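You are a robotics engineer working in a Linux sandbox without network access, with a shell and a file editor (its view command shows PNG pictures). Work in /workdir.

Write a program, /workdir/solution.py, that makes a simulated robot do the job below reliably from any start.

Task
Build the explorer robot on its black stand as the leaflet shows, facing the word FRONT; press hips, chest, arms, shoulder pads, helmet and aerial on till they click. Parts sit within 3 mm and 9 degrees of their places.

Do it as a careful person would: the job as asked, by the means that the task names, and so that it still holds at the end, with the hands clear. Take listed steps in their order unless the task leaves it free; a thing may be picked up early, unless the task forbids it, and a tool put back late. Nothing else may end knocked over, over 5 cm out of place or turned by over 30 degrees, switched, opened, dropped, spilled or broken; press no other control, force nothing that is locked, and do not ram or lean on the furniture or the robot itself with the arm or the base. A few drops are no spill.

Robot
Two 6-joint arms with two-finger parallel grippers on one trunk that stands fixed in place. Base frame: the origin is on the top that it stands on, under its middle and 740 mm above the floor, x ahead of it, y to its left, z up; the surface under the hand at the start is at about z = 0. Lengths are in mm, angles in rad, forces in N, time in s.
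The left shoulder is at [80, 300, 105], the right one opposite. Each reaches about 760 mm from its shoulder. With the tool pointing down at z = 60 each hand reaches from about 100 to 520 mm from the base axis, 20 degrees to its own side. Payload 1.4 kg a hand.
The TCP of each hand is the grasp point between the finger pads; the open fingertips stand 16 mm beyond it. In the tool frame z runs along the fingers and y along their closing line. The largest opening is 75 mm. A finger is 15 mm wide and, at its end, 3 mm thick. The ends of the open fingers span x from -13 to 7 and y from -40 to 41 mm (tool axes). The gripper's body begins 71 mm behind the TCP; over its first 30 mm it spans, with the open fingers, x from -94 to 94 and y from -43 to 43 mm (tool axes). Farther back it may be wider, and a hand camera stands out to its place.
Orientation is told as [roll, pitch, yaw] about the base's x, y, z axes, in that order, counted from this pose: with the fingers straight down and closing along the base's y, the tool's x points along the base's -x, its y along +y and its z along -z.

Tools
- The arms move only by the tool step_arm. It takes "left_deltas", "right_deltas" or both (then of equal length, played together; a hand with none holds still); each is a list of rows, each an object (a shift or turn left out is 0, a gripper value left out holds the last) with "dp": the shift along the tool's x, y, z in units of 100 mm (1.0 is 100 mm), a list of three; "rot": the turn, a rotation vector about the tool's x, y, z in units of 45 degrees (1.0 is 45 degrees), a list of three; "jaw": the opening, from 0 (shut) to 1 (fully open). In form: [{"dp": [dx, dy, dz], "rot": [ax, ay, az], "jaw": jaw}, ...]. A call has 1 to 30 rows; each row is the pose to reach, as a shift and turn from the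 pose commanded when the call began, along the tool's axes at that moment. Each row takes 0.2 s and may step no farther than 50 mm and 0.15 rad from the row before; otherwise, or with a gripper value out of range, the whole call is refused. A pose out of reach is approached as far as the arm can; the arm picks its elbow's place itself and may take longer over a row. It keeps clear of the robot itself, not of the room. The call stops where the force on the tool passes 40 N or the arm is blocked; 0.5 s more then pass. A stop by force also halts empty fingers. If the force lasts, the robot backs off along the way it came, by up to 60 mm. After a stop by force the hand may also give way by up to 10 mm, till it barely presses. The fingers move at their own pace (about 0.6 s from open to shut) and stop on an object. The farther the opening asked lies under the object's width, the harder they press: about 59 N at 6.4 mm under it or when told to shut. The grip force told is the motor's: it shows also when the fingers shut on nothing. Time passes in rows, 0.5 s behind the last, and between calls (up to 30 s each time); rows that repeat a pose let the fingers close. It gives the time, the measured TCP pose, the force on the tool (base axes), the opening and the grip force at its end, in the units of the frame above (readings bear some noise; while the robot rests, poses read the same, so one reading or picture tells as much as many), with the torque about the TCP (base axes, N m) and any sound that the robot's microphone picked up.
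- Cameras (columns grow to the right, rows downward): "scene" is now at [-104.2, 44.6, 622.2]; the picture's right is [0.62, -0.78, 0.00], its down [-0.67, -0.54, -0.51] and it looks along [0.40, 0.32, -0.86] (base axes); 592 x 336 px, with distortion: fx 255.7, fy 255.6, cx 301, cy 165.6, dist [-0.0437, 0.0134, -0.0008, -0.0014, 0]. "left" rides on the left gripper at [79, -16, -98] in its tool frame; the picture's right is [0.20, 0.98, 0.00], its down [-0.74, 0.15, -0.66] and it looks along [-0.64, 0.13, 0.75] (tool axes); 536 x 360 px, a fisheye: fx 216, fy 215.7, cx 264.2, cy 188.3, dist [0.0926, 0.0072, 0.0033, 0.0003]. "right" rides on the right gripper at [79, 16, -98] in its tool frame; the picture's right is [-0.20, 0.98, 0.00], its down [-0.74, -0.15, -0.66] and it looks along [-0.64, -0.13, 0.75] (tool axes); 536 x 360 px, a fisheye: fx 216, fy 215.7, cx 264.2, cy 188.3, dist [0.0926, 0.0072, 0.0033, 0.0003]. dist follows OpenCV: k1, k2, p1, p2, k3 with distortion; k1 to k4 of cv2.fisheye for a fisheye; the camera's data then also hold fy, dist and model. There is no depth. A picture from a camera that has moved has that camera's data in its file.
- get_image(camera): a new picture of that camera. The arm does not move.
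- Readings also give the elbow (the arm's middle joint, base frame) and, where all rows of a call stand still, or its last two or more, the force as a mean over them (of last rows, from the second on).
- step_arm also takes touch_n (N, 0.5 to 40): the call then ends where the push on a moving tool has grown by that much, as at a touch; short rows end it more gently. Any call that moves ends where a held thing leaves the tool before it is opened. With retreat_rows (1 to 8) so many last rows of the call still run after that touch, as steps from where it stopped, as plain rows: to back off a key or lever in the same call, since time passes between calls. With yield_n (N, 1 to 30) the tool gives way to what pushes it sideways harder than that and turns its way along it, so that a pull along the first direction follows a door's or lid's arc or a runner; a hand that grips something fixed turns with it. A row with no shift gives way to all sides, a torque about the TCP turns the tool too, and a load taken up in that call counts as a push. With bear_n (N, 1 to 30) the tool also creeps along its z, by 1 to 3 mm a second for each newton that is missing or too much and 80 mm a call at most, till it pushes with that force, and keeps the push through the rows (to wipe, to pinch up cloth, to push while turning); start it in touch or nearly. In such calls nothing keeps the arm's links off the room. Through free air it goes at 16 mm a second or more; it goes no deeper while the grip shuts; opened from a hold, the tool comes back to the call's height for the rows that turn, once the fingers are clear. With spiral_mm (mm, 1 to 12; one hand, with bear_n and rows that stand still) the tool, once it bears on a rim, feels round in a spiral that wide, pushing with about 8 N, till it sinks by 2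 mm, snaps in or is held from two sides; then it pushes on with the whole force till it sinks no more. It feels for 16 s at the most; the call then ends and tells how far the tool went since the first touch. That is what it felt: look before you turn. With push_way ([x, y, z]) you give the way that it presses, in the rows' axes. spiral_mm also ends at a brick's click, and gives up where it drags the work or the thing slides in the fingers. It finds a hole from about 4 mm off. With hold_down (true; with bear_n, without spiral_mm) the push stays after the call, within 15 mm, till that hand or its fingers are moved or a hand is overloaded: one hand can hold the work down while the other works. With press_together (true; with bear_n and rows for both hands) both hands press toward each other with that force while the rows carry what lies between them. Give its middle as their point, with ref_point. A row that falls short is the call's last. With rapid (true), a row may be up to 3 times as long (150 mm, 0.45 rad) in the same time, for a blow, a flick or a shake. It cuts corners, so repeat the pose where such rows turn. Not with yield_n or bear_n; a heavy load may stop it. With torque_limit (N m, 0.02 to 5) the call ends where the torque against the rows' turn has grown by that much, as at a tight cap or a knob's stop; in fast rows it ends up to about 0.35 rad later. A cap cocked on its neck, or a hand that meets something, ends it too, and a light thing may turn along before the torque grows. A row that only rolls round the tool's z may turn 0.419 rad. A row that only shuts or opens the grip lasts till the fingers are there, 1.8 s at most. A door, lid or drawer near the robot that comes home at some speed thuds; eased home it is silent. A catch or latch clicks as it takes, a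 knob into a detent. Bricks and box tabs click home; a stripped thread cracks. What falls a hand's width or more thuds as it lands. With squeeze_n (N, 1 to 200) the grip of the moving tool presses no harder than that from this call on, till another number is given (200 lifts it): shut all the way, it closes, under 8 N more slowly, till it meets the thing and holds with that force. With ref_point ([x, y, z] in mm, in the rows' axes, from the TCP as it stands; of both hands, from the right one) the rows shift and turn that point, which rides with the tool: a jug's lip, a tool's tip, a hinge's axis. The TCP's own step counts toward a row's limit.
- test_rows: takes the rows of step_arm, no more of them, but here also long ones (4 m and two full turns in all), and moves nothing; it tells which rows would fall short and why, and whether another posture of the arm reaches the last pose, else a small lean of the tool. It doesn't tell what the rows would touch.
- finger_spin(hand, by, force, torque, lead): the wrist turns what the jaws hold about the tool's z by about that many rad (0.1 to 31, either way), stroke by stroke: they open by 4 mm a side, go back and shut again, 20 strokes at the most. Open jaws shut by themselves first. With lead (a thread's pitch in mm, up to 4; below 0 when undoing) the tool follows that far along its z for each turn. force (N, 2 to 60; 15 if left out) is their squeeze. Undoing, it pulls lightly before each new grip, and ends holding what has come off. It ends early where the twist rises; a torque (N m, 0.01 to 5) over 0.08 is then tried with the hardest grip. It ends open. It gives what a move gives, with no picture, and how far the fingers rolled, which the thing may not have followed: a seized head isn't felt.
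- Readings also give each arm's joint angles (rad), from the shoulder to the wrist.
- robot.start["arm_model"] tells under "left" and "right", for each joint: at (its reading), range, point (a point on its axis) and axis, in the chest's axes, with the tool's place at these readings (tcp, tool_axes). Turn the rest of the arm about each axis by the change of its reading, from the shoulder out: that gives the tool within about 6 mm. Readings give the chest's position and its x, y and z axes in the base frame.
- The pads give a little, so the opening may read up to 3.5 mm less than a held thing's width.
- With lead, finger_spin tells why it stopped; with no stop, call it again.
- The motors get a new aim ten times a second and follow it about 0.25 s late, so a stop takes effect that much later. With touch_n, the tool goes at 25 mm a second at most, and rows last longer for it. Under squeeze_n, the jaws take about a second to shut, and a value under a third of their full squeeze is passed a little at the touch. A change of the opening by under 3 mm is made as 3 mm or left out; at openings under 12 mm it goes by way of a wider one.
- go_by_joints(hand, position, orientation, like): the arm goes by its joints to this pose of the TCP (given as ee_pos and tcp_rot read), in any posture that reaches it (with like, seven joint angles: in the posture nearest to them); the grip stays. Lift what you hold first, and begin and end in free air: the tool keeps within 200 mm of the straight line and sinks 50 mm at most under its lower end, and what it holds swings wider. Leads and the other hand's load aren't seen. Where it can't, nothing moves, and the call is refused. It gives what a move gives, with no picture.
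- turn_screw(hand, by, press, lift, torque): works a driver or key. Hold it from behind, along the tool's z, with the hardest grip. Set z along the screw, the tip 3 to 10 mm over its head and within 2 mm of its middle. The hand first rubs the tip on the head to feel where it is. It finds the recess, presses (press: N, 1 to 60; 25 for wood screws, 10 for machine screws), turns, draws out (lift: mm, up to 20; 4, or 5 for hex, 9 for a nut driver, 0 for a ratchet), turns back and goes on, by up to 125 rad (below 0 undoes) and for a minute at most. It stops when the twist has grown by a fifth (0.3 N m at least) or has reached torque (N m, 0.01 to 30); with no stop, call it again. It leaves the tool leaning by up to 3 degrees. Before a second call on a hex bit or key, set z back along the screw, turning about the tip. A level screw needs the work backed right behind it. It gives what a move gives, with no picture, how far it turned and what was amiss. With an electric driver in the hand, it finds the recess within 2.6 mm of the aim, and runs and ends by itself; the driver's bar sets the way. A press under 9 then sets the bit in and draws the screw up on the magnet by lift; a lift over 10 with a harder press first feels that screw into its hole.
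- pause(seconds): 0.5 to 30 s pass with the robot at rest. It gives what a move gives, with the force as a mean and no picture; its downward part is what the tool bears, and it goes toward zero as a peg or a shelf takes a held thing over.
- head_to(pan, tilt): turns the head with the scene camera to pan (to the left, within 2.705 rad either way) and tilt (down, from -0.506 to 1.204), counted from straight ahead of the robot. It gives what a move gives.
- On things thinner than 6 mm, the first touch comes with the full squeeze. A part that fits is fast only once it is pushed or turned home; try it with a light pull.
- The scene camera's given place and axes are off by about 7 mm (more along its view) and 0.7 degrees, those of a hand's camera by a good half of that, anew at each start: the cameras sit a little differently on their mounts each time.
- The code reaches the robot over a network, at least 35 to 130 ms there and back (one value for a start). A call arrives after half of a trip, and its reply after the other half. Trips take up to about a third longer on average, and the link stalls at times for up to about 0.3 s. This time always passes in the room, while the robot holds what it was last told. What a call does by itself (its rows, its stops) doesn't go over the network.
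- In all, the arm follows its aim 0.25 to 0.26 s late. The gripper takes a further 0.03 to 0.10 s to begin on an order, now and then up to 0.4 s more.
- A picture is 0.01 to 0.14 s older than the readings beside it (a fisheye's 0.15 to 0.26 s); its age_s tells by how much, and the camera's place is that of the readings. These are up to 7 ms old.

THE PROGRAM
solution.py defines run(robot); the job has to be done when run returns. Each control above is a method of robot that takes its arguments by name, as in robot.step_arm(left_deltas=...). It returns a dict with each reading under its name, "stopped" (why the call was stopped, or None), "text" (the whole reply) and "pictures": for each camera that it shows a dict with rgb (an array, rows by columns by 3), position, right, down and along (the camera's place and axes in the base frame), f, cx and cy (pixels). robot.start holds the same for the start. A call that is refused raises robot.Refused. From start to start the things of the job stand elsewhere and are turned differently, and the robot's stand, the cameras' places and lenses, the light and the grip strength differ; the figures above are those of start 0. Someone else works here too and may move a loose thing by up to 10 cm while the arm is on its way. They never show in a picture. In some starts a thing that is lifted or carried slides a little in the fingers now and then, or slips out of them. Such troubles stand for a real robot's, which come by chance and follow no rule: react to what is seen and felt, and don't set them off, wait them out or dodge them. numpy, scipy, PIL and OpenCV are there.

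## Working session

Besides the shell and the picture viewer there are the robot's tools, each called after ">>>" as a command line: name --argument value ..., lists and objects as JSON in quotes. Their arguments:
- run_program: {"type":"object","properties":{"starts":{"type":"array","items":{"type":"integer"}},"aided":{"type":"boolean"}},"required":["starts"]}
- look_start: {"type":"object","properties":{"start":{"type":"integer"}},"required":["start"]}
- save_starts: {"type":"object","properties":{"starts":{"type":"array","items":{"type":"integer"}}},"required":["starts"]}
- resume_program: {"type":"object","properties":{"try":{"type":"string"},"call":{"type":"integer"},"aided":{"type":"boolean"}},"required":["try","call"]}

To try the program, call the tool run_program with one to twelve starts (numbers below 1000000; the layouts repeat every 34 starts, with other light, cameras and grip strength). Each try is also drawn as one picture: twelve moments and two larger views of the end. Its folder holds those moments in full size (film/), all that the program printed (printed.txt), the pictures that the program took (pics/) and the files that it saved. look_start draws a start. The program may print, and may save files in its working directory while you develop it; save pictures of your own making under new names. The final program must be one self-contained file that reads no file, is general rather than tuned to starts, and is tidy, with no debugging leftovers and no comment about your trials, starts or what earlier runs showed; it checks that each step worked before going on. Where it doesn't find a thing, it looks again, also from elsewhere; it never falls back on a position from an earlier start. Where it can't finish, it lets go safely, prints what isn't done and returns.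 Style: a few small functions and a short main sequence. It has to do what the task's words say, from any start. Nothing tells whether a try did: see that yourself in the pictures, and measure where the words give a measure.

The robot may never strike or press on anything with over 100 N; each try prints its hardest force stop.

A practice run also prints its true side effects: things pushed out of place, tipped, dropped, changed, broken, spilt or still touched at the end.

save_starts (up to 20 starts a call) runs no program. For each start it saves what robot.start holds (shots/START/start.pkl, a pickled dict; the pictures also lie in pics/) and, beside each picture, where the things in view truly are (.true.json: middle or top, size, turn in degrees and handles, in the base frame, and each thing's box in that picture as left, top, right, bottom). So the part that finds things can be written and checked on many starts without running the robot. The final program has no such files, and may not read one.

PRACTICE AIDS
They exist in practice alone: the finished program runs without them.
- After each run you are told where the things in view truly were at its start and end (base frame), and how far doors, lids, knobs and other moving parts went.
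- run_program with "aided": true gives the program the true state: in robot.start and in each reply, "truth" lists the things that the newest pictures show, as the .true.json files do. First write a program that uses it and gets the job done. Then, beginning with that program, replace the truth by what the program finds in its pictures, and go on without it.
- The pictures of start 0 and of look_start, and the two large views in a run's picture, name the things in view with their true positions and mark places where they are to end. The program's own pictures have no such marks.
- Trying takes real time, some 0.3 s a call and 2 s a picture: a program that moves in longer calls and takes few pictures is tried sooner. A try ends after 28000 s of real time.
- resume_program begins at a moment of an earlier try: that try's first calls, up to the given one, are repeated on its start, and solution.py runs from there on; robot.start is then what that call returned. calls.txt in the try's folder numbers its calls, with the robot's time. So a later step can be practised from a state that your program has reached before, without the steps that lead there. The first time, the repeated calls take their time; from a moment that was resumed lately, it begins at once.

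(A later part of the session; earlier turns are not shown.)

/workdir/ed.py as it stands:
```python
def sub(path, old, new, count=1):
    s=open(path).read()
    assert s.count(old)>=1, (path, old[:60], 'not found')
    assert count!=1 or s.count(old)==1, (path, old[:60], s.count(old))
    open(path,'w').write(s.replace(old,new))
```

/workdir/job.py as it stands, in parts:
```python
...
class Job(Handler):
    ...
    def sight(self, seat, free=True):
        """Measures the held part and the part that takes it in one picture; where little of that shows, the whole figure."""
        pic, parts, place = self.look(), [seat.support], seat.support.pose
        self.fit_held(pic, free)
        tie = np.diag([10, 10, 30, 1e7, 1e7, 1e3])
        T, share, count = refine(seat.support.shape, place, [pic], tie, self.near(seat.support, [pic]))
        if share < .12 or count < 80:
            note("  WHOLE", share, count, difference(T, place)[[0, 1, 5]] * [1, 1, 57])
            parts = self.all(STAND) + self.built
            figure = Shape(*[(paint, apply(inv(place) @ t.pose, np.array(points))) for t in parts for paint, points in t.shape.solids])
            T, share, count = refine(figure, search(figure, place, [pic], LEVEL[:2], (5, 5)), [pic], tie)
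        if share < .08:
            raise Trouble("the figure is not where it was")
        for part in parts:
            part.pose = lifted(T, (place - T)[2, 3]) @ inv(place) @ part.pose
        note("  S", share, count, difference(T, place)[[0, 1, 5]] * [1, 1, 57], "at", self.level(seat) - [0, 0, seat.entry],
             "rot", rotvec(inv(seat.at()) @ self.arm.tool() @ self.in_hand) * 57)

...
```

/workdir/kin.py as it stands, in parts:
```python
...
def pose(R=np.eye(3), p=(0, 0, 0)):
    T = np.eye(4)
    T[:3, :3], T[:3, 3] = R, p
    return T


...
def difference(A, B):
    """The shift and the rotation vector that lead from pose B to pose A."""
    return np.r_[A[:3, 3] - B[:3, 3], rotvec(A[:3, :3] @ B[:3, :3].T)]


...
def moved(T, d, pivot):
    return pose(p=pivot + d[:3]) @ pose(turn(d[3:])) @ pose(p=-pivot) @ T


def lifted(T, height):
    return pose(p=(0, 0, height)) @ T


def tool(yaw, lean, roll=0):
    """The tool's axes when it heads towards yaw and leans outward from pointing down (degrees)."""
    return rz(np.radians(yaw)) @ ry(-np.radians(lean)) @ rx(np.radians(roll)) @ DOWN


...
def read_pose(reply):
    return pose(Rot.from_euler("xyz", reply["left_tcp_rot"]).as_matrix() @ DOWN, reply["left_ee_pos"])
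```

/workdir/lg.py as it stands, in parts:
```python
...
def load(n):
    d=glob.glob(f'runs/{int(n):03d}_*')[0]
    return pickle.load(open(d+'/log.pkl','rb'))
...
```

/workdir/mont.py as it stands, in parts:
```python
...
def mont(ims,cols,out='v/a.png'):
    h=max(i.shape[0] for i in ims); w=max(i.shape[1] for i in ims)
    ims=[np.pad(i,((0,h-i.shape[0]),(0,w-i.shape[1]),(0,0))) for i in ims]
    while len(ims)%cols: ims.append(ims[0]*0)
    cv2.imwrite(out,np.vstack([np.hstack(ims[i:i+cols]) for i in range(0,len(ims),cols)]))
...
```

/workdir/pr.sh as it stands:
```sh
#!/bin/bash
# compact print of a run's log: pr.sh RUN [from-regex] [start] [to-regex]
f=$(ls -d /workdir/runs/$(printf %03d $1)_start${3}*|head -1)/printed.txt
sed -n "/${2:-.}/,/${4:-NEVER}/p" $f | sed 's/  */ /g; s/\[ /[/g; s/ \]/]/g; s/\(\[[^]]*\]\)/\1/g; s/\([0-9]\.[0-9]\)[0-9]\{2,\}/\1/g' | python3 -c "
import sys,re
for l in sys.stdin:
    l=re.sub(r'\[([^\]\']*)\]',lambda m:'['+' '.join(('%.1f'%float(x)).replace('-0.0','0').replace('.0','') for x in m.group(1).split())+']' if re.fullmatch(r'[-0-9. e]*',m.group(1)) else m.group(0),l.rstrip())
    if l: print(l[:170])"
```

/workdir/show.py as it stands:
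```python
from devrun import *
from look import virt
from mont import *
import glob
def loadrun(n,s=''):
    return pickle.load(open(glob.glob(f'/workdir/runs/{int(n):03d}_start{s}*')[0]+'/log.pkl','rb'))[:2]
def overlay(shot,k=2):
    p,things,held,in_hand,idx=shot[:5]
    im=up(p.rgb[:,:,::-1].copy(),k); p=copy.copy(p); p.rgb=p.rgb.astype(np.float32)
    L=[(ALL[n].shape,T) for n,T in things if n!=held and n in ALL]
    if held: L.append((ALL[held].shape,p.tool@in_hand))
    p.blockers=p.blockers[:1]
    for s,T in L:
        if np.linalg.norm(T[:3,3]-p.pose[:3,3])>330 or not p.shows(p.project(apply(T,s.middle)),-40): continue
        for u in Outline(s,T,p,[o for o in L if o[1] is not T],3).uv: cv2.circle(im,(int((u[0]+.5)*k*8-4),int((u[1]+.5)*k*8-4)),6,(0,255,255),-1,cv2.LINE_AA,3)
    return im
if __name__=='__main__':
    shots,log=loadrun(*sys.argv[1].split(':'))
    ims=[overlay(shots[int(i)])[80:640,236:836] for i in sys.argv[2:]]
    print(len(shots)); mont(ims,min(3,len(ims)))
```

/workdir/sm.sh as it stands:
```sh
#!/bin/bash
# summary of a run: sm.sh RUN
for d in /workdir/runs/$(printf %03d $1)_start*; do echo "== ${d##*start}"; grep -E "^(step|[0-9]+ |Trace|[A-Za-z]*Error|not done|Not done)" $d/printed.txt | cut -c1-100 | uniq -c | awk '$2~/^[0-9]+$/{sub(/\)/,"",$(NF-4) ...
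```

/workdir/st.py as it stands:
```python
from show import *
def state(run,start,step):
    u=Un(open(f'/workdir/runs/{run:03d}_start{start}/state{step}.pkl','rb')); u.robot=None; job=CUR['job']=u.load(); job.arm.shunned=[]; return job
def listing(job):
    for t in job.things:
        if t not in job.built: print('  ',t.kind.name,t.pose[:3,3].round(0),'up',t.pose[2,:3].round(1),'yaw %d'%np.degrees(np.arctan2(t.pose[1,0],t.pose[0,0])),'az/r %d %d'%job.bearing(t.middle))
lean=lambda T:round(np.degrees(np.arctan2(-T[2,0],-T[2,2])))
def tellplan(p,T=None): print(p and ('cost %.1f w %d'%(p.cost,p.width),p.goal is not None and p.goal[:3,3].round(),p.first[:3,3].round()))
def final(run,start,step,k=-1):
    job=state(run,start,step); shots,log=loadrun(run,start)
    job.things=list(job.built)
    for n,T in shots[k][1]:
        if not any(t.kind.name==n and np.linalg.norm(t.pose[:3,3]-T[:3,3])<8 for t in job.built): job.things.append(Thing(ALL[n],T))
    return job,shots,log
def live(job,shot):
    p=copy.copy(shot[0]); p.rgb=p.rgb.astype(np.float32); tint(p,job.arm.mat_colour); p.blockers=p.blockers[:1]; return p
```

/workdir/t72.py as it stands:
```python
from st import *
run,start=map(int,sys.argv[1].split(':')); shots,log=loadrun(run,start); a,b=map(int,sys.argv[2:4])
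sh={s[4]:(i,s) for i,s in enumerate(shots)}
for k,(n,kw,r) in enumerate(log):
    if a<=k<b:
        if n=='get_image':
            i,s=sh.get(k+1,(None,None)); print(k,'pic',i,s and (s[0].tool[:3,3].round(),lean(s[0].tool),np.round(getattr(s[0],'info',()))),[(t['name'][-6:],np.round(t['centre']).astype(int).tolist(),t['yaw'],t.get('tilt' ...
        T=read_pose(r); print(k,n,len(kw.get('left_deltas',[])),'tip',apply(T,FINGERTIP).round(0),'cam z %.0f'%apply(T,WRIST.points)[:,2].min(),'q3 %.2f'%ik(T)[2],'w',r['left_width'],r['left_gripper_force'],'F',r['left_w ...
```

```bash
cd /workdir; ./sm.sh 51; ./pr.sh 51 "^9 right" 10 | head -40; ./pr.sh 51 "^9 right" 9 | head -30;  ./pr.sh 51 "^9 right" 0 | head -30
```

```text
== 0
0:26 1:45 2:63 3:81 4:99 5:116 6:133 7:261 8:278 9:302 
    step 10: the figure is not where it was x8

    step 10: the right arm or a part near it is not where it was

    step 10: the right arm cannot be brought to its place

== 10
0:26 1:44 2:74 3:92 4:111 5:128 6:145 7:231 8:249 9:275 
    step 10: the right arm is not home

    step 10: no right arm is to be seen

    step 10: the right arm is not where it was

    step 10: a pose was out of reach x7

== 12
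0:26 
    step 1: the boot or a part near it is not where it was
1:77 2:97 3:115 4:134 5:151 6:168 
    step 7: stopped in row 13 (left hand): the held thing left the tool; the commanded pose is now the m

    step 7: the helmet has shifted in the hand

    step 7: the aerial is out of reach
7:366 8:396 
    step 9: the aerial is out of reach
9:474 
    step 10: the aerial is out of reach

    step 10: the figure is not where it was

    step 10: the aerial is out of reach

    step 10: the figure is not where it was x7

== 9
0:26 1:45 2:63 3:81 4:105 5:122 6:139 
    step 7: stopped in row 8 (left hand): the held thing left the tool; the commanded pose is now the me

    step 7: the helmet or a part near it is not where it was
7:332 8:350 9:374 
    step 10: a pose was out of reach

    step 10: the right arm cannot be brought to its place x3

    step 10: stopped in row 18 (left hand): the arm was blocked (arm near the other arm); the commanded

    step 10: stopped in row 28 (left hand): the arm was blocked (arm near the other arm); the commanded

    step 10: stopped in row 24 (left hand): the arm was blocked (arm near the other arm); the commanded

    step 10: the right arm cannot be brought to its place x2

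    step 10: stopped in row 21 (left hand): the arm was blocked (arm near the other arm); the commanded

9 right arm (call 275) wall 498 cpu 125
 plan -0.1 w 18 lean 36.0
 seen right arm 0.28 [-0.3 0.1 0 0 0 0.3]
 gripped -0.6 share 0.25 in hand [4.5 1.5 0.4 0.8 0.4 1.2]
 H 0.29 260.6
 seen right arm 0.17 [0.6 0.1 0 0 0 1.1]
found 23 missing [] [('helmet', 649.0, 540.0, [0.0, -0.0, 1.0])]
 pinch helmet 0.26 tilt 0.0 tip z 11.0 37.05 37.2 by 126.0 miss [0.7 2.6 2.7]
found 23 missing [] [('helmet', 531.0, 493.0, [-0.0, 0.0, 1.0])]
 plan -0.0 w 32 lean 32.0
 seen helmet 0.19 [0.1 -0.2 0 0 0 -1.9]
 gripped -0.8 share 0.31 in hand [-2 -0.2 1.9 0.2 0 -0.2]
 H 0.23 151.4
 seen helmet 0.2 [0.3 1.9 0 0 0 0.5]
 plan 4.5 w 18 lean 36.0
 seen right arm 0.18 [0.1 0.1 0 0 0 0.3]
 gripped -0.8 share 0.29 in hand [-0.8 0.6 0.2 0.2 -0.1 0.3]
 H 0.3 221.0
 S 0.27 220.4 [-0.3 -0.2 0] at [-0.6 -1.7 19] rot [-0.2 3.2 -0.4]
 H 0.39 138.5
 WHOLE 0.14 60.2 [0.1 -0.1 -0.3]
 S 0.09 62.6 [0.1 0 0.1] at [0.4 -3.5 1.6] rot [-0.8 3.2 -0.1]
 engaged [-2.8 -0.2 -2.8] [-3 -1.4 -12.7] [-2.4 0.2 -0.8]
 H 0.26 44.1
 WHOLE 0.23 36.2 [0.1 0.1 1.5]
 S 0.22 40.8 [0 1.4 0.1] at [-3.5 -0.3 -15.3] rot [-2.7 1.7 0.1]
 down [-1.9 0.6 -2.5] [1.9 0.1 1.4] rot [0.4 1.2 0.3]
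 mounted 0.0 [0 0 -12 0 0 0]
step 10: the right arm is not home
found 22 missing ['right arm'] [('stand', 422.0, 254.0, [0.0, -0.0, 1.0])]
step 10: no right arm is to be seen
found 23 missing [] [('stand', 417.0, 260.0, [0.0, -0.0, 1.0]), ('right arm', 508.0, -216.0, [0.0, -1.0, -0.0])]
 STRAYS [0 -0.1 0 0 0 0]
found 22 missing ['right arm'] []
step 10: the right arm is not where it was
step 10: a pose was out of reach
step 10: a pose was out of reach
step 10: a pose was out of reach
step 10: a pose was out of reach
step 10: a pose was out of reach
9 right arm (call 374) wall 726 cpu 212
 plan 5.1 w 18 lean 32.0
 seen right arm 0.2 [-0.5 1.7 0 0 0 1.1]
 gripped -0.9 share 0.25 in hand [0.3 0.8 -0.2 0.2 -0.2 0.8]
 H 0.3 227.5
 S 0.18 139.1 [-0.1 -0.2 -0.1] at [0.8 -1 15.9] rot [-0.1 2.6 -0.5]
 H 0.34 158.2
 S 0.24 108.5 [0 0 0.5] at [-1.7 -2.2 -5.9] rot [-0.4 3.2 0.3]
 engaged [-3.6 -1 -15.5] [-4 -1.1 -17.9] [-1.9 0.5 0.6]
 H 0.27 57.1
 WHOLE 0.14 22.2 [0 0 0.1]
 S 0.15 25.8 [0.7 0.7 -0.4] at [-5.9 -1.1 -29.5] rot [-2.8 1.9 0.7]
 down [-4.6 0.3 -9.3] [2.1 2.3 6.4] rot [1.3 3.8 0.5]
step 10: a pose was out of reach
found 23 missing [] [('stand', 421.0, 248.0, [-0.0, -0.0, 1.0]), ('right arm', 531.0, -204.0, [0.0, 0.0, 1.0])]
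step 10: the right arm cannot be brought to its place
found 23 missing [] [('stand', 415.0, 253.0, [0.0, -0.0, 1.0]), ('right arm', 607.0, 898.0, [-0.0, 0.0, 1.0])]
step 10: the right arm cannot be brought to its place
found 23 missing [] [('right arm', 524.0, -211.0, [0.0, 0.0, 1.0])]
step 10: the right arm cannot be brought to its place
found 23 missing [] [('right arm', 553.0, -184.0, [-0.0, 0.0, 1.0])]
step 10: stopped in row 18 (left hand): the arm was blocked (arm near the other arm); the commanded pose is now the measured one
found 23 missing [] [('stand', 421.0, 248.0, [0.0, -0.0, 1.0])]
step 10: stopped in row 28 (left hand): the arm was blocked (arm near the other arm); the commanded pose is now the measured one
found 23 missing [] []
step 10: stopped in row 24 (left hand): the arm was blocked (arm near the other arm); the commanded pose is now the measured one
found 23 missing [] [('stand', 421.0, 248.0, [0.0, -0.0, 1.0]), ('right arm', 606.0, 898.0, [0.0, -0.0, 1.0])]
step 10: the right arm cannot be brought to its place
found 23 missing [] [('right arm', 549.0, -189.0, [0.0, 0.0, 1.0])]
step 10: the right arm cannot be brought to its place
9 right arm (call 302) wall 557 cpu 138
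 plan 4.1 w 18 lean 32.0
 other rest 0.13 0.13 [0 0 1]
 seen right arm 0.13 [0.1 0.3 0 0 0 0.3]
 gripped -0.9 share 0.31 in hand [-1.2 0.7 0.9 0 -0.4 0.2]
 H 0.35 212.8
 S 0.32 271.2 [-0.5 -0.2 -0.4] at [-0.2 -0.4 18.4] rot [-0.7 3 -0.2]
 H 0.38 162.5
 S 0.25 231.4 [-0.2 0 0.4] at [1.6 -4 6.4] rot [-0.8 3.5 0.1]
 engaged [-0.1 -2.2 2.4] [-0.7 -2.6 1.9] [-3 0.3 3.1]
 H 0.4 163.7
 S 0.27 103.9 [0 0 0] at [2.2 -2 11.8] rot [-0.6 3.4 0]
 engaged [0 -0.4 3.8] [-0.8 -1.4 -4.2] [-1.5 -0.2 0.4]
 H 0.17 99.9
 WHOLE 0.26 45.9 [-0.1 0.1 -0.4]
 S 0.28 53.4 [0 0.7 0] at [3.4 0.8 15.1] rot [-2.7 2.1 0]
 H 0.32 223.1
 WHOLE 0.03 4.8 [0 0 0.2]
step 10: the figure is not where it was
found 23 missing [] [('stand', 431.0, 236.0, [0.0, -0.0, 1.0])]
 plan -0.1 w 18 lean 28.0
 seen right arm 0.22 [0.1 0.1 0 0 0 0.2]
 gripped -0.6 share 0.26 in hand [-0.3 1 0.8 -0.1 -0.2 0.1]
 H 0.26 232.2
 other rest 0.06 0.06 [0 0 1]
 seen right arm 0.06 [-1.7 -1.2 0 0 0 0.6]
 plan 8.3 w 35 lean 64.0
 other rest 0.09 0.09 [0 0 1]
 seen right arm 0.09 [-2.5 -1.8 0 0 0 -1.8]
 gripped -1.7 share 0.19 in hand [0 -0.8 1.4 0 0 -0.1]
```

```bash
cd /workdir; cat > t75.py <<'E'
from st import *
run,start=map(int,sys.argv[1].split(':')); shots,log=loadrun(run,start); a,b=map(int,sys.argv[2:4])
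for i,(p,things,held,ih,k) in enumerate(shots):
    if a<=k<b: print(i,'call',k,held,'tool',p.tool[:3,3].round(),'cam',p.pose[:3,3].round(),'lean',lean(p.tool),'q',p.q.round(2),np.round(getattr(p,'info',())))
E
python3 t75.py 51:0 302 332; python3 t75.py 40:0 386 413; python3 t75.py 51:10 335 372
```

```text
84 call 302 None tool [405. 220. 217.] cam [321. 129. 250.] lean 36 q [0.38 0.13 1.34 1.32 2.14 1.  ] [  1. 349.]
85 call 305 None tool [530. 525.  95.] cam [460. 426. 138.] lean 31 q [-0.44  0.63  1.15  0.82  1.83  0.32] [  3. 794.]
86 call 308 None tool [547. 543.  65.] cam [478. 443. 107.] lean 32 q [-0.46  0.72  1.11  0.75  1.82  0.31] [  1. 869.]
87 call 311 right arm tool [471. 272. 222.] cam [390. 179. 258.] lean 35 q [0.17 0.35 1.04 1.34 2.08 0.8 ] [  2. 271.]
88 call 313 right arm tool [467. 274. 208.] cam [386. 180. 243.] lean 35 q [0.17 0.3  1.17 1.26 2.08 0.8 ] [  1. 299.]
89 call 318 right arm tool [469. 273. 208.] cam [387. 179. 243.] lean 35 q [0.17 0.31 1.16 1.26 2.08 0.8 ] [  2. 302.]
90 call 321 right arm tool [471. 273. 193.] cam [391. 179. 231.] lean 34 q [0.17 0.34 1.17 1.26 2.08 0.8 ] [  9. 323.]
91 call 324 right arm tool [470. 274. 216.] cam [389. 182. 252.] lean 34 q [0.16 0.32 1.1  1.3  2.06 0.79] [  2. 278.]
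122 call 386 None tool [407. 222. 217.] cam [322. 131. 249.] lean 36 q [0.37 0.13 1.35 1.3  2.14 0.98] [  1. 373.]
123 call 389 None tool [533. 525.  98.] cam [462. 426. 139.] lean 32 q [-0.44  0.63  1.14  0.82  1.83  0.32] [  4. 759.]
124 call 392 None tool [547. 542.  64.] cam [478. 443. 105.] lean 32 q [-0.46  0.72  1.12  0.74  1.82  0.31] [  1. 898.]
125 call 395 right arm tool [471. 272. 221.] cam [391. 178. 256.] lean 35 q [0.17 0.34 1.06 1.32 2.08 0.81] [  1. 269.]
126 call 397 right arm tool [467. 274. 207.] cam [388. 180. 242.] lean 35 q [0.18 0.3  1.17 1.26 2.09 0.81] [  1. 308.]
127 call 400 right arm tool [470. 273. 194.] cam [392. 178. 231.] lean 34 q [0.17 0.35 1.16 1.27 2.09 0.81] [  4. 351.]
94 call 337 None tool [441. 278. 212.] cam [375. 184. 242.] lean 36 q [0.19 0.26 1.22 1.27 2.03 0.92] [  1. 328.]
95 call 341 None tool [395. 274. 268.] cam [278. 264. 287.] lean 41 q [ 0.07 -0.09  1.44  1.07  1.53  0.03] [  2. 280.]
96 call 343 None tool [402. 367. 194.] cam [291. 327. 208.] lean 44 q [-0.19 -0.16  1.84  0.7   1.53  0.03] [  0. 503.]
97 call 345 None tool [296. 316. 194.] cam [196. 298. 255.] lean 20 q [-0.15 -0.2   1.72  1.28  1.4  -0.02] [  6. 487.]
98 call 347 None tool [261. 249. 174.] cam [179. 279. 254.] lean 5 q [ 0.38 -0.15  1.77  1.41  1.65 -0.31] [  5. 671.]
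99 call 349 None tool [204. 137. 169.] cam [121. 168. 248.] lean 6 q [ 0.87 -0.09  1.72  1.43  1.66  0.21] [  1. 631.]
100 call 351 None tool [191.  67. 170.] cam [187. 156. 249.] lean 9 q [ 1.06  0.03  1.58  1.42  1.41 -0.63] [  1. 542.]
101 call 353 None tool [150.  77. 138.] cam [ 80. 122. 223.] lean 2 q [1.2  0.03 1.73 1.37 1.66 0.29] [  3. 674.]
102 call 355 None tool [155. 192. 153.] cam [ 76. 182. 241.] lean 2 q [ 0.61 -0.37  2.    1.47  1.52  0.57] [  7. 498.]
103 call 357 None tool [213. 276. 133.] cam [155. 199. 202.] lean 11 q [ 0.24 -0.26  2.01  1.42  1.83  0.81] [  3. 692.]
104 call 359 None tool [239. 405. 176.] cam [204. 329. 261.] lean 5 q [-0.61 -0.12  1.72  1.44  1.5   0.42] [  4. 430.]AttributeError: 'NoneType' object has no attribute 'rint'

The above exception was the direct cause of the following exception:

Traceback (most recent call last):
  File "/workdir/t75.py", line 4, in <module>
    if a<=k<b: print(i,'call',k,held,'tool',p.tool[:3,3].round(),'cam',p.pose[:3,3].round(),'lean',lean(p.tool),'q',p.q.round(2),np.round(getattr(p,'info',())))
                                                                                                                                 ~~~~~~~~^^^^^^^^^^^^^^^^^^^^^^
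TypeError: loop of ufunc does not support argument 0 of type NoneType which has no callable rint method
AttributeError: 'NoneType' object has no attribute 'rint'

The above exception was the direct cause of the following exception:

Traceback (most recent call last):
  File "/workdir/t75.py", line 4, in <module>
    if a<=k<b: print(i,'call',k,held,'tool',p.tool[:3,3].round(),'cam',p.pose[:3,3].round(),'lean',lean(p.tool),'q',p.q.round(2),np.round(getattr(p,'info',())))
                                                                                                                                 ~~~~~~~~^^^^^^^^^^^^^^^^^^^^^^
TypeError: loop of ufunc does not support argument 0 of type NoneType which has no callable rint method
```

```bash
cd /workdir; sed -i "s/np.round(getattr(p,'info',()))/np.round(getattr(p,'info',None) or ())/" t75.py t72.py; python3 - <<'E'
from st import *
shots,log=loadrun(51,0)
mont([overlay(shots[i],2)[::1,100:1000] for i in (87,88,90,91)],2)
for i in (87,88,89,90,91):
    print([(n,T[:3,3].round(1).tolist(),T[2,:3].round(3).tolist()) for n,T in shots[i][1] if n in('chest',)])
E
```

```text
[('chest', [430.4, 236.1, 148.6], [0.0, -0.0, 1.003])]
[('chest', [429.9, 235.9, 148.6], [0.0, -0.0, 1.008])]
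[('chest', [429.7, 235.9, 148.6], [0.0, -0.0, 1.024])]
[('chest', [429.7, 235.9, 148.6], [0.0, -0.0, 1.073])]
[('chest', [429.7, 236.5, 148.6], [0.0, -0.0, 1.235])]
```

View /workdir/v/a.png

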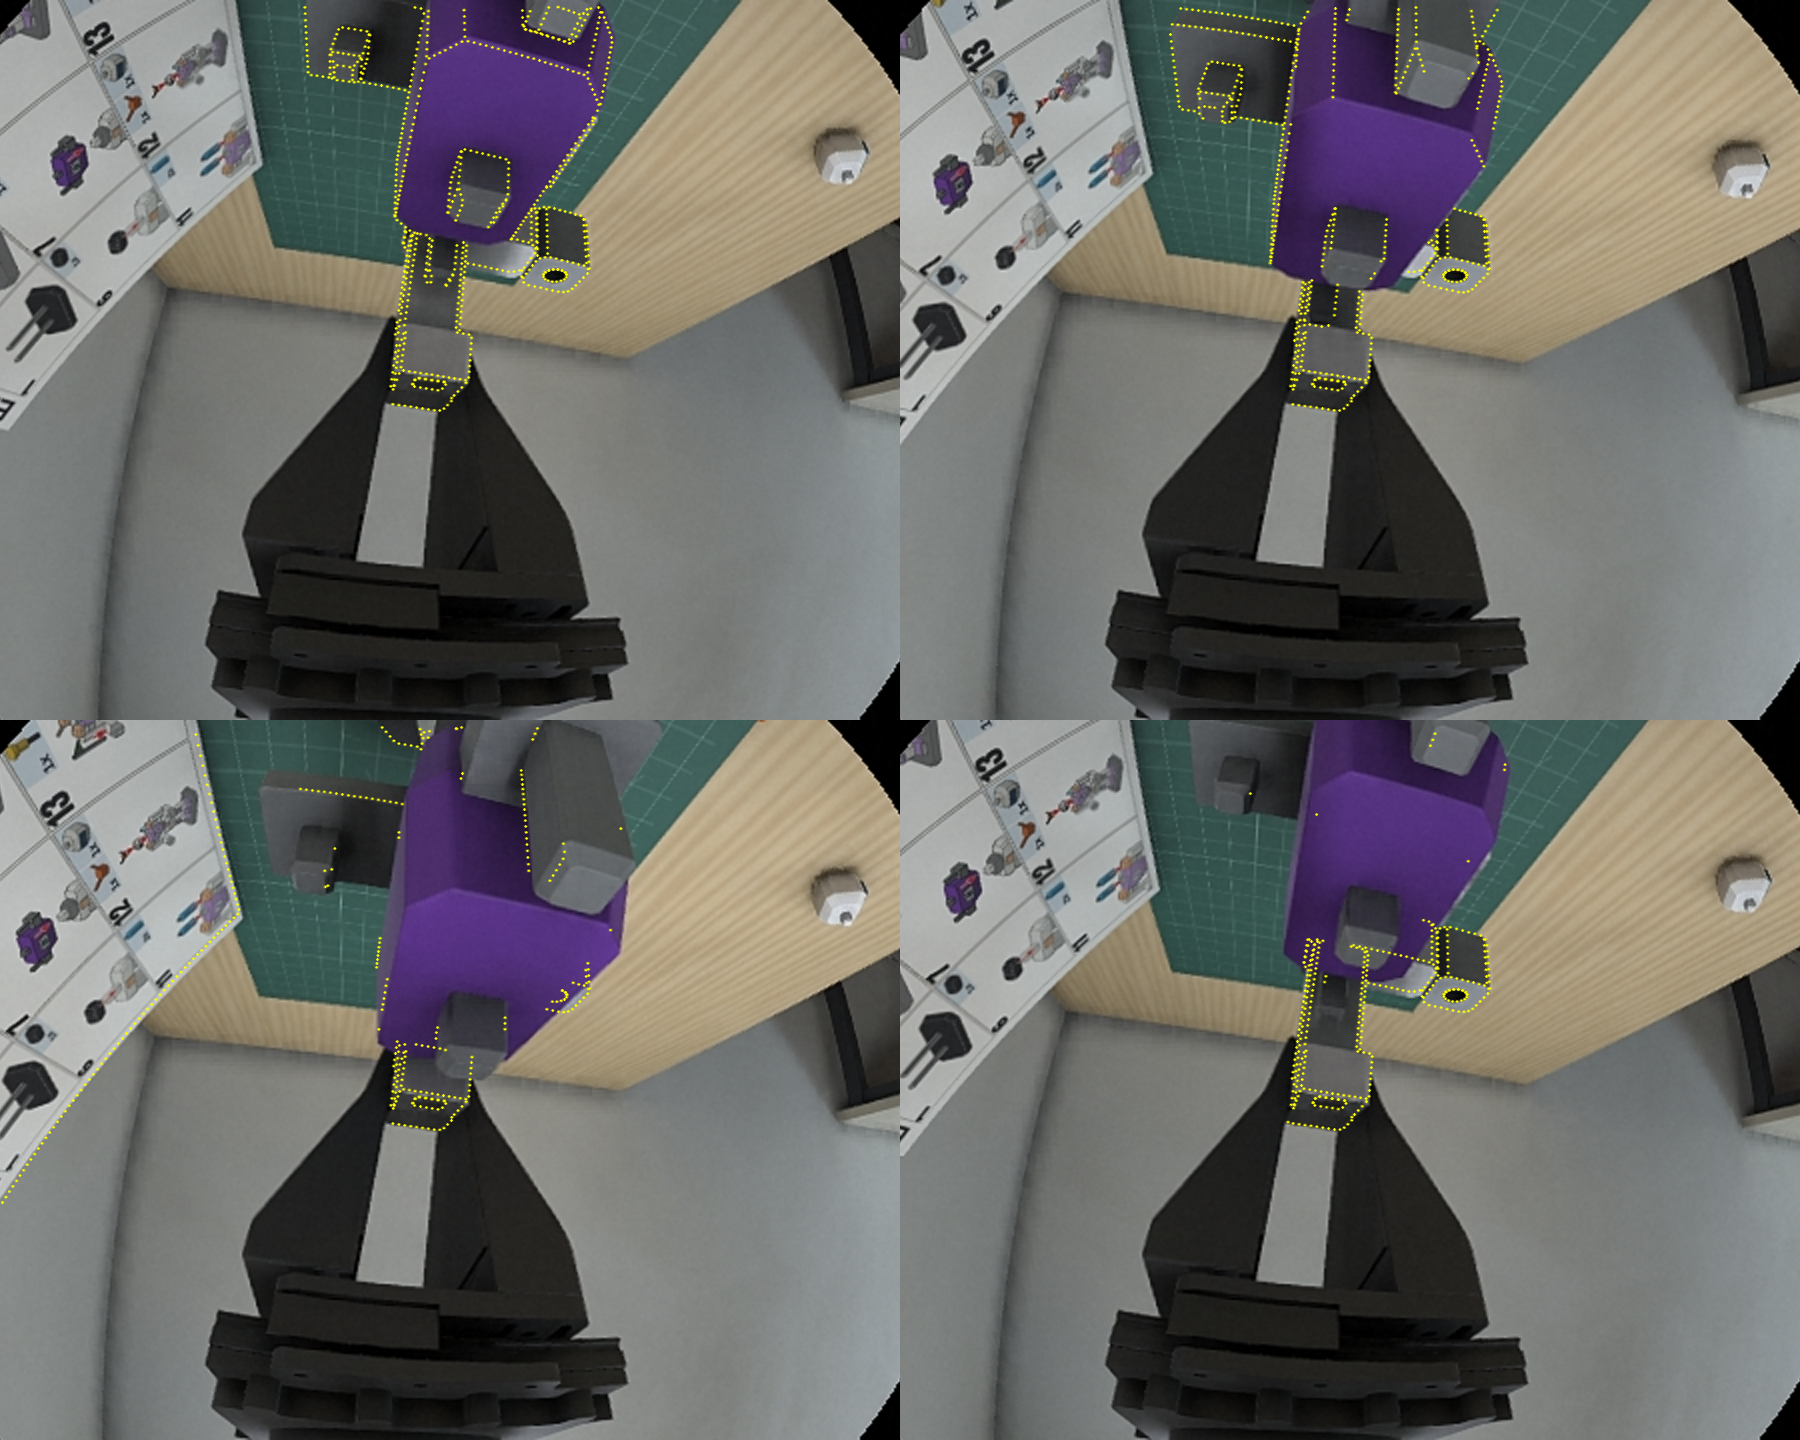

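```bash
cd /workdir; python3 - <<'E'
from ed import sub
sub('job.py','''            part.pose = lifted(T, (place - T)[2, 3]) @ inv(place) @ part.pose
''','''            part.pose = moved(part.pose, difference(T, place) @ LEVEL.T @ LEVEL, place[:3, 3])
''')
import pickle,glob
for f in sorted(glob.glob('shots/*/start.pkl'))[:20]:
    r=pickle.load(open(f,'rb')); print(f.split('/')[1],[round(x) for x in r['right_ee_pos']],[round(x) for x in r['left_ee_pos']],end=' | ')
E
echo; for s in 0 9 10 12; do echo == $s; ./pr.sh 51 "^6 hips" $s "^9 right" | grep -E "pinch|^step|^found|^[0-9]|STRAY|press|SLID|gone"; done; python3 t72.py 51:10 400 419 | cut -c1-200
```

```text
0 [299, -240, 127] [398, 294, 119] | 1 [299, -242, 127] [186, 629, 115] | 10 [299, -241, 126] [397, 294, 118] | 11 [303, -242, 182] [398, 294, 127] | 12 [298, -240, 127] [398, 294, 109] | 13 [298, -242, 126] [187, 629, 108] | 14 [299, -241, 126] [398, 294, 119] | 15 [299, -242, 125] [398, 295, 119] | 16 [298, -240, 129] [397, 294, 123] | 17 [299, -241, 126] [398, 295, 119] | 18 [298, -240, 126] [186, 629, 114] | 19 [298, -241, 126] [157, 538, 126] | 2 [299, -242, 126] [187, 630, 114] | 3 [298, -241, 125] [398, 295, 119] | 4 [298, -242, 126] [398, 295, 114] | 5 [298, -242, 126] [398, 294, 126] | 6 [298, -241, 126] [397, 295, 108] | 7 [299, -242, 126] [187, 630, 113] | 9 [298, -241, 126] [397, 294, 119] | 
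== 0
6 hips (call 133) wall 261 cpu 64
found 23 missing [] [('helmet', 778.0, 479.0, [-0.0, -0.0, 1.0])]
 pinch helmet 12.15 tilt -0.3 tip z 30.71 16.44 0.9 by 70.0 miss [2.7 2.7 5.7]
found 23 missing [] [('helmet', 786.0, 477.0, [-0.0, -0.0, 1.0])]
found 23 missing [] [('helmet', 786.0, 478.0, [0.0, -0.0, 1.0])]
 pinch helmet 14.31 tilt -0.44 tip z 31.81 16.77 0.3 by 126.0 miss [4.5 -0.4 3.8]
found 23 missing [] [('helmet', 795.0, 473.0, [-0.0, -0.0, 1.0])]
found 23 missing [] [('helmet', 796.0, 474.0, [-0.0, 0.0, 1.0])]
 pinch helmet 17.39 tilt -0.58 tip z 23.48 28.82 34.2 by 126.0 miss [1.2 -0.1 -2.5]
found 23 missing [] [('helmet', 676.0, 447.0, [0.0, -0.0, 1.0])]
found 23 missing [] [('aerial', 774.0, 295.0, [-0.0, -0.0, 1.0])]
 pinch aerial 10.0 tilt -0.57 tip z 15.62 5.75 5.5 by 126.0 miss [2.1 -0.7 3]
found 23 missing [] [('aerial', 654.0, 325.0, [-0.0, 0.0, 1.0])]
 SLID 0.2 0.34 68.2 66.2 [0.2 0.2 1.6 -0.1 0.3 0]
 press 28 [0.7 0.2 21.5] 1 0
7 waist (call 261) wall 490 cpu 131
8 chest (call 278) wall 519 cpu 136
 press 24 [1.1 -0.1 20] 2 0
9 right arm (call 302) wall 557 cpu 138
== 9
6 hips (call 139) wall 273 cpu 68
found 23 missing [] [('helmet', 777.0, 469.0, [-0.0, -0.0, 1.0])]
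 pinch helmet 16.66 tilt -0.59 tip z 22.76 31.85 32.5 by 126.0 miss [0.6 -0.1 2.6]
step 7: stopped in row 8 (left hand): the held thing left the tool; the commanded pose is now the measured one
found 23 missing [] []
found 23 missing [] [('helmet', 777.0, 464.0, [-0.0, -0.0, 1.0])]
 pinch helmet 16.88 tilt -0.58 tip z 24.37 28.79 0.0 by 126.0 miss [4.8 1.6 13.6]
found 23 missing [] [('helmet', 783.0, 461.0, [0.0, -0.0, 1.0])]
found 23 missing [] [('helmet', 780.0, 461.0, [-0.0, 0.0, 1.0])]
 pinch helmet 20.33 tilt -0.58 tip z 23.89 27.42 11.0 by 126.0 miss [6.1 0.8 14.9]
 gone? aerial 433.5
 gone? helmet 2140.03
 gone? aerial 355.54
 gone? helmet 1935.84
found 23 missing [] [('helmet', 791.0, 458.0, [-0.0, -0.0, 1.0])]
 gone? aerial 491.86
 gone? aerial 485.44
found 23 missing [] [('helmet', 788.0, 456.0, [-0.0, 0.0, 1.0])]
 pinch helmet 19.59 tilt -0.6 tip z 28.19 21.94 5.8 by 126.0 miss [4 3.9 10.9]
 gone? aerial 350.07
 gone? aerial 411.87
found 23 missing [] [('helmet', 702.0, 432.0, [-0.6, 0.6, 0.5])]
 gone? aerial 396.96
 gone? aerial 496.58
found 23 missing [] [('helmet', 697.0, 420.0, [-0.6, 0.5, -0.7])]
 gone? aerial 862.98
step 7: the helmet or a part near it is not where it was
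found 23 missing [] [('aerial', 799.0, 418.0, [-0.0, 0.0, 1.0])]
 STRAYS [0 0 0.1 0 0 0]
found 23 missing [] [('helmet', 676.0, 424.0, [0.6, 0.6, -0.6])]
 pinch helmet 1.71 tilt 0.0 tip z 8.0 37.65 38.1 by 126.0 miss [0.1 -0.1 2.6]
found 23 missing [] [('helmet', 582.0, 396.0, [-1.0, -0.0, -0.0])]
 press 28 [0.2 0.4 22.8] 1 0
7 waist (call 332) wall 642 cpu 196
8 chest (call 350) wall 686 cpu 206
 press 28 [-0.6 0.5 21.6] 2 0
9 right arm (call 374) wall 726 cpu 212
== 10
6 hips (call 145) wall 274 cpu 71
found 23 missing [] [('aerial', 761.0, 476.0, [-0.0, 0.0, 1.0])]
 pinch aerial 8.45 tilt -0.43 tip z 18.95 6.22 3.4 by 126.0 miss [-1.7 -0.2 -2.2]
 gone? aerial 598.46
 gone? aerial 501.8
found 23 missing [] [('aerial', 660.0, 419.0, [-0.0, 1.0, 0.0])]
found 23 missing [] [('aerial', 660.0, 419.0, [0.0, 1.0, 0.0])]
 pinch aerial 7.87 tilt -0.0 tip z 11.0 16.75 15.6 by 126.0 miss [1.7 1.4 1.2]
found 23 missing [] [('aerial', 534.0, 391.0, [-0.0, 1.0, 0.0])]
found 23 missing [] [('aerial', 534.0, 392.0, [-0.0, 1.0, 0.0])]
 pinch aerial 8.12 tilt 0.0 tip z 11.0 16.03 15.9 by 126.0 miss [0.7 1.3 1.3]
found 23 missing [] [('aerial', 407.0, 367.0, [0.0, 1.0, 0.0])]
 press 24 [-0.4 -0.5 18.2] 1 0
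7 waist (call 231) wall 427 cpu 110
8 chest (call 249) wall 456 cpu 118
 press 32 [-1.4 0.2 24.5] 2 0
9 right arm (call 275) wall 498 cpu 125
== 12
6 hips (call 168) wall 328 cpu 88
found 23 missing [] [('helmet', 733.0, 489.0, [0.0, -0.0, 1.0])]
 pinch helmet 7.2 tilt -0.14 tip z 14.0 37.88 32.2 by 126.0 miss [1.4 -1.2 3.8]
step 7: stopped in row 13 (left hand): the held thing left the tool; the commanded pose is now the measured one
found 23 missing [] []
found 23 missing [] [('helmet', 714.0, 483.0, [-0.0, -0.0, 1.0])]
 pinch helmet 2.25 tilt 0.0 tip z 8.0 32.57 32.3 by 70.0 miss [-1.6 0.8 -1.1]
found 23 missing [] [('helmet', 655.0, 466.0, [-0.0, 0.0, 1.0])]
step 7: the helmet has shifted in the hand
found 23 missing [] []
found 23 missing [] [('aerial', 758.0, 263.0, [0.0, -0.0, 1.0])]
step 7: the aerial is out of reach
found 23 missing [] []
found 23 missing [] [('aerial', 758.0, 263.0, [-0.0, -0.0, 1.0])]
 pinch aerial 16.46 tilt -0.15 tip z 25.82 5.56 0.0 by 126.0 miss [-0.3 1.5 2.1]
found 23 missing [] [('aerial', 759.0, 263.0, [-0.0, -0.0, 1.0])]
found 23 missing [] [('aerial', 759.0, 263.0, [-0.0, -0.0, 1.0])]
 pinch aerial 15.26 tilt -0.58 tip z 16.0 5.06 0.0 by 126.0 miss [0.7 -0.3 -0.5]
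found 23 missing [] [('aerial', 761.0, 263.0, [0.0, -0.0, 1.0])]
 press 28 [2 0.1 20.7] 1 0
7 waist (call 366) wall 704 cpu 215
found 23 missing [] [('aerial', 761.0, 263.0, [-0.0, -0.0, 1.0])]
 pinch aerial 19.28 tilt -0.58 tip z 16.12 4.52 0.0 by 126.0 miss [0.3 1.5 0]
found 23 missing [] [('aerial', 761.0, 263.0, [-0.0, -0.0, 1.0])]
8 chest (call 396) wall 764 cpu 236
 gone? aerial 431.97
found 23 missing [] [('aerial', 782.0, 260.0, [-0.0, 0.0, 1.0])]
step 9: the aerial is out of reach
found 23 missing [] []
found 23 missing [] [('aerial', 761.0, 263.0, [-0.0, -0.0, 1.0])]
 pinch aerial 17.81 tilt -0.15 tip z 25.86 5.71 0.0 by 126.0 miss [1.3 0.1 4.6]
found 23 missing [] [('aerial', 762.0, 263.0, [-0.0, -0.0, 1.0])]
found 23 missing [] [('aerial', 761.0, 263.0, [0.0, -0.0, 1.0])]
 pinch aerial 20.09 tilt -0.58 tip z 16.24 4.41 0.0 by 126.0 miss [0 -0.6 2.6]
found 23 missing [] [('aerial', 762.0, 263.0, [-0.0, -0.0, 1.0])]
 press 32 [-1.1 1 21.4] 2 0
9 right arm (call 474) wall 928 cpu 294
400 step_arm 30 tip [ 446. -181.  124.] cam z 130 q3 0.82 w 74.9 0.1 F [-0.3, 4.4, -0.8]  
401 step_arm 30 tip [ 446. -181.  124.] cam z 130 q3 0.82 w 74.9 0.0 F [-0.7, 4.2, -0.5]  
402 step_arm 30 tip [ 446. -181.  124.] cam z 130 q3 0.82 w 74.9 0.0 F [-1.2, 3.3, -0.1]  
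403 step_arm 30 tip [ 446. -181.  124.] cam z 130 q3 0.82 w 74.9 0.1 F [-0.1, 3.7, -0.4]  
404 step_arm 30 tip [ 447. -181.  124.] cam z 130 q3 0.83 w 74.9 0.0 F [0.5, 4.2, 0.2]  
405 step_arm 30 tip [ 447. -181.  124.] cam z 130 q3 0.83 w 74.9 0.0 F [0.1, 4.3, -0.5]  
406 step_arm 30 tip [ 447. -181.  124.] cam z 130 q3 0.83 w 74.9 0.0 F [-0.2, 3.4, 0.0]  
407 step_arm 30 tip [ 447. -181.  124.] cam z 130 q3 0.83 w 74.9 0.1 F [-0.4, 3.1, -0.7]  
```

```bash
cd /workdir; python3 t72.py 51:9 139 260 helmet aerial | cut -c1-200 | awk '/pic/{ if (p) next; p=1; print; next} {p=0; if ($0 ~ /tip \[7/) print}' | head -60
```

```text
141 pic 37 (array([601., 347.,  67.]), 31, array([  4., 759.])) []AttributeError: 'NoneType' object has no attribute 'rint'

The above exception was the direct cause of the following exception:

Traceback (most recent call last):
  File "/workdir/t72.py", line 7, in <module>
    i,s=sh.get(k+1,(None,None)); print(k,'pic',i,s and (s[0].tool[:3,3].round(),lean(s[0].tool),np.round(getattr(s[0],'info',()))),[(t['name'][-6:],np.round(t['centre']).astype(int).tolist(),t['yaw'],t.get('tilt')) for t in r.get('truth',[]) if any(w in t['name'] for w in sys.argv[4:])]); continue
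                                                                                                ~~~~~~~~^^^^^^^^^^^^^^^^^^^^^^^^^
TypeError: loop of ufunc does not support argument 0 of type NoneType which has no callable rint method
```

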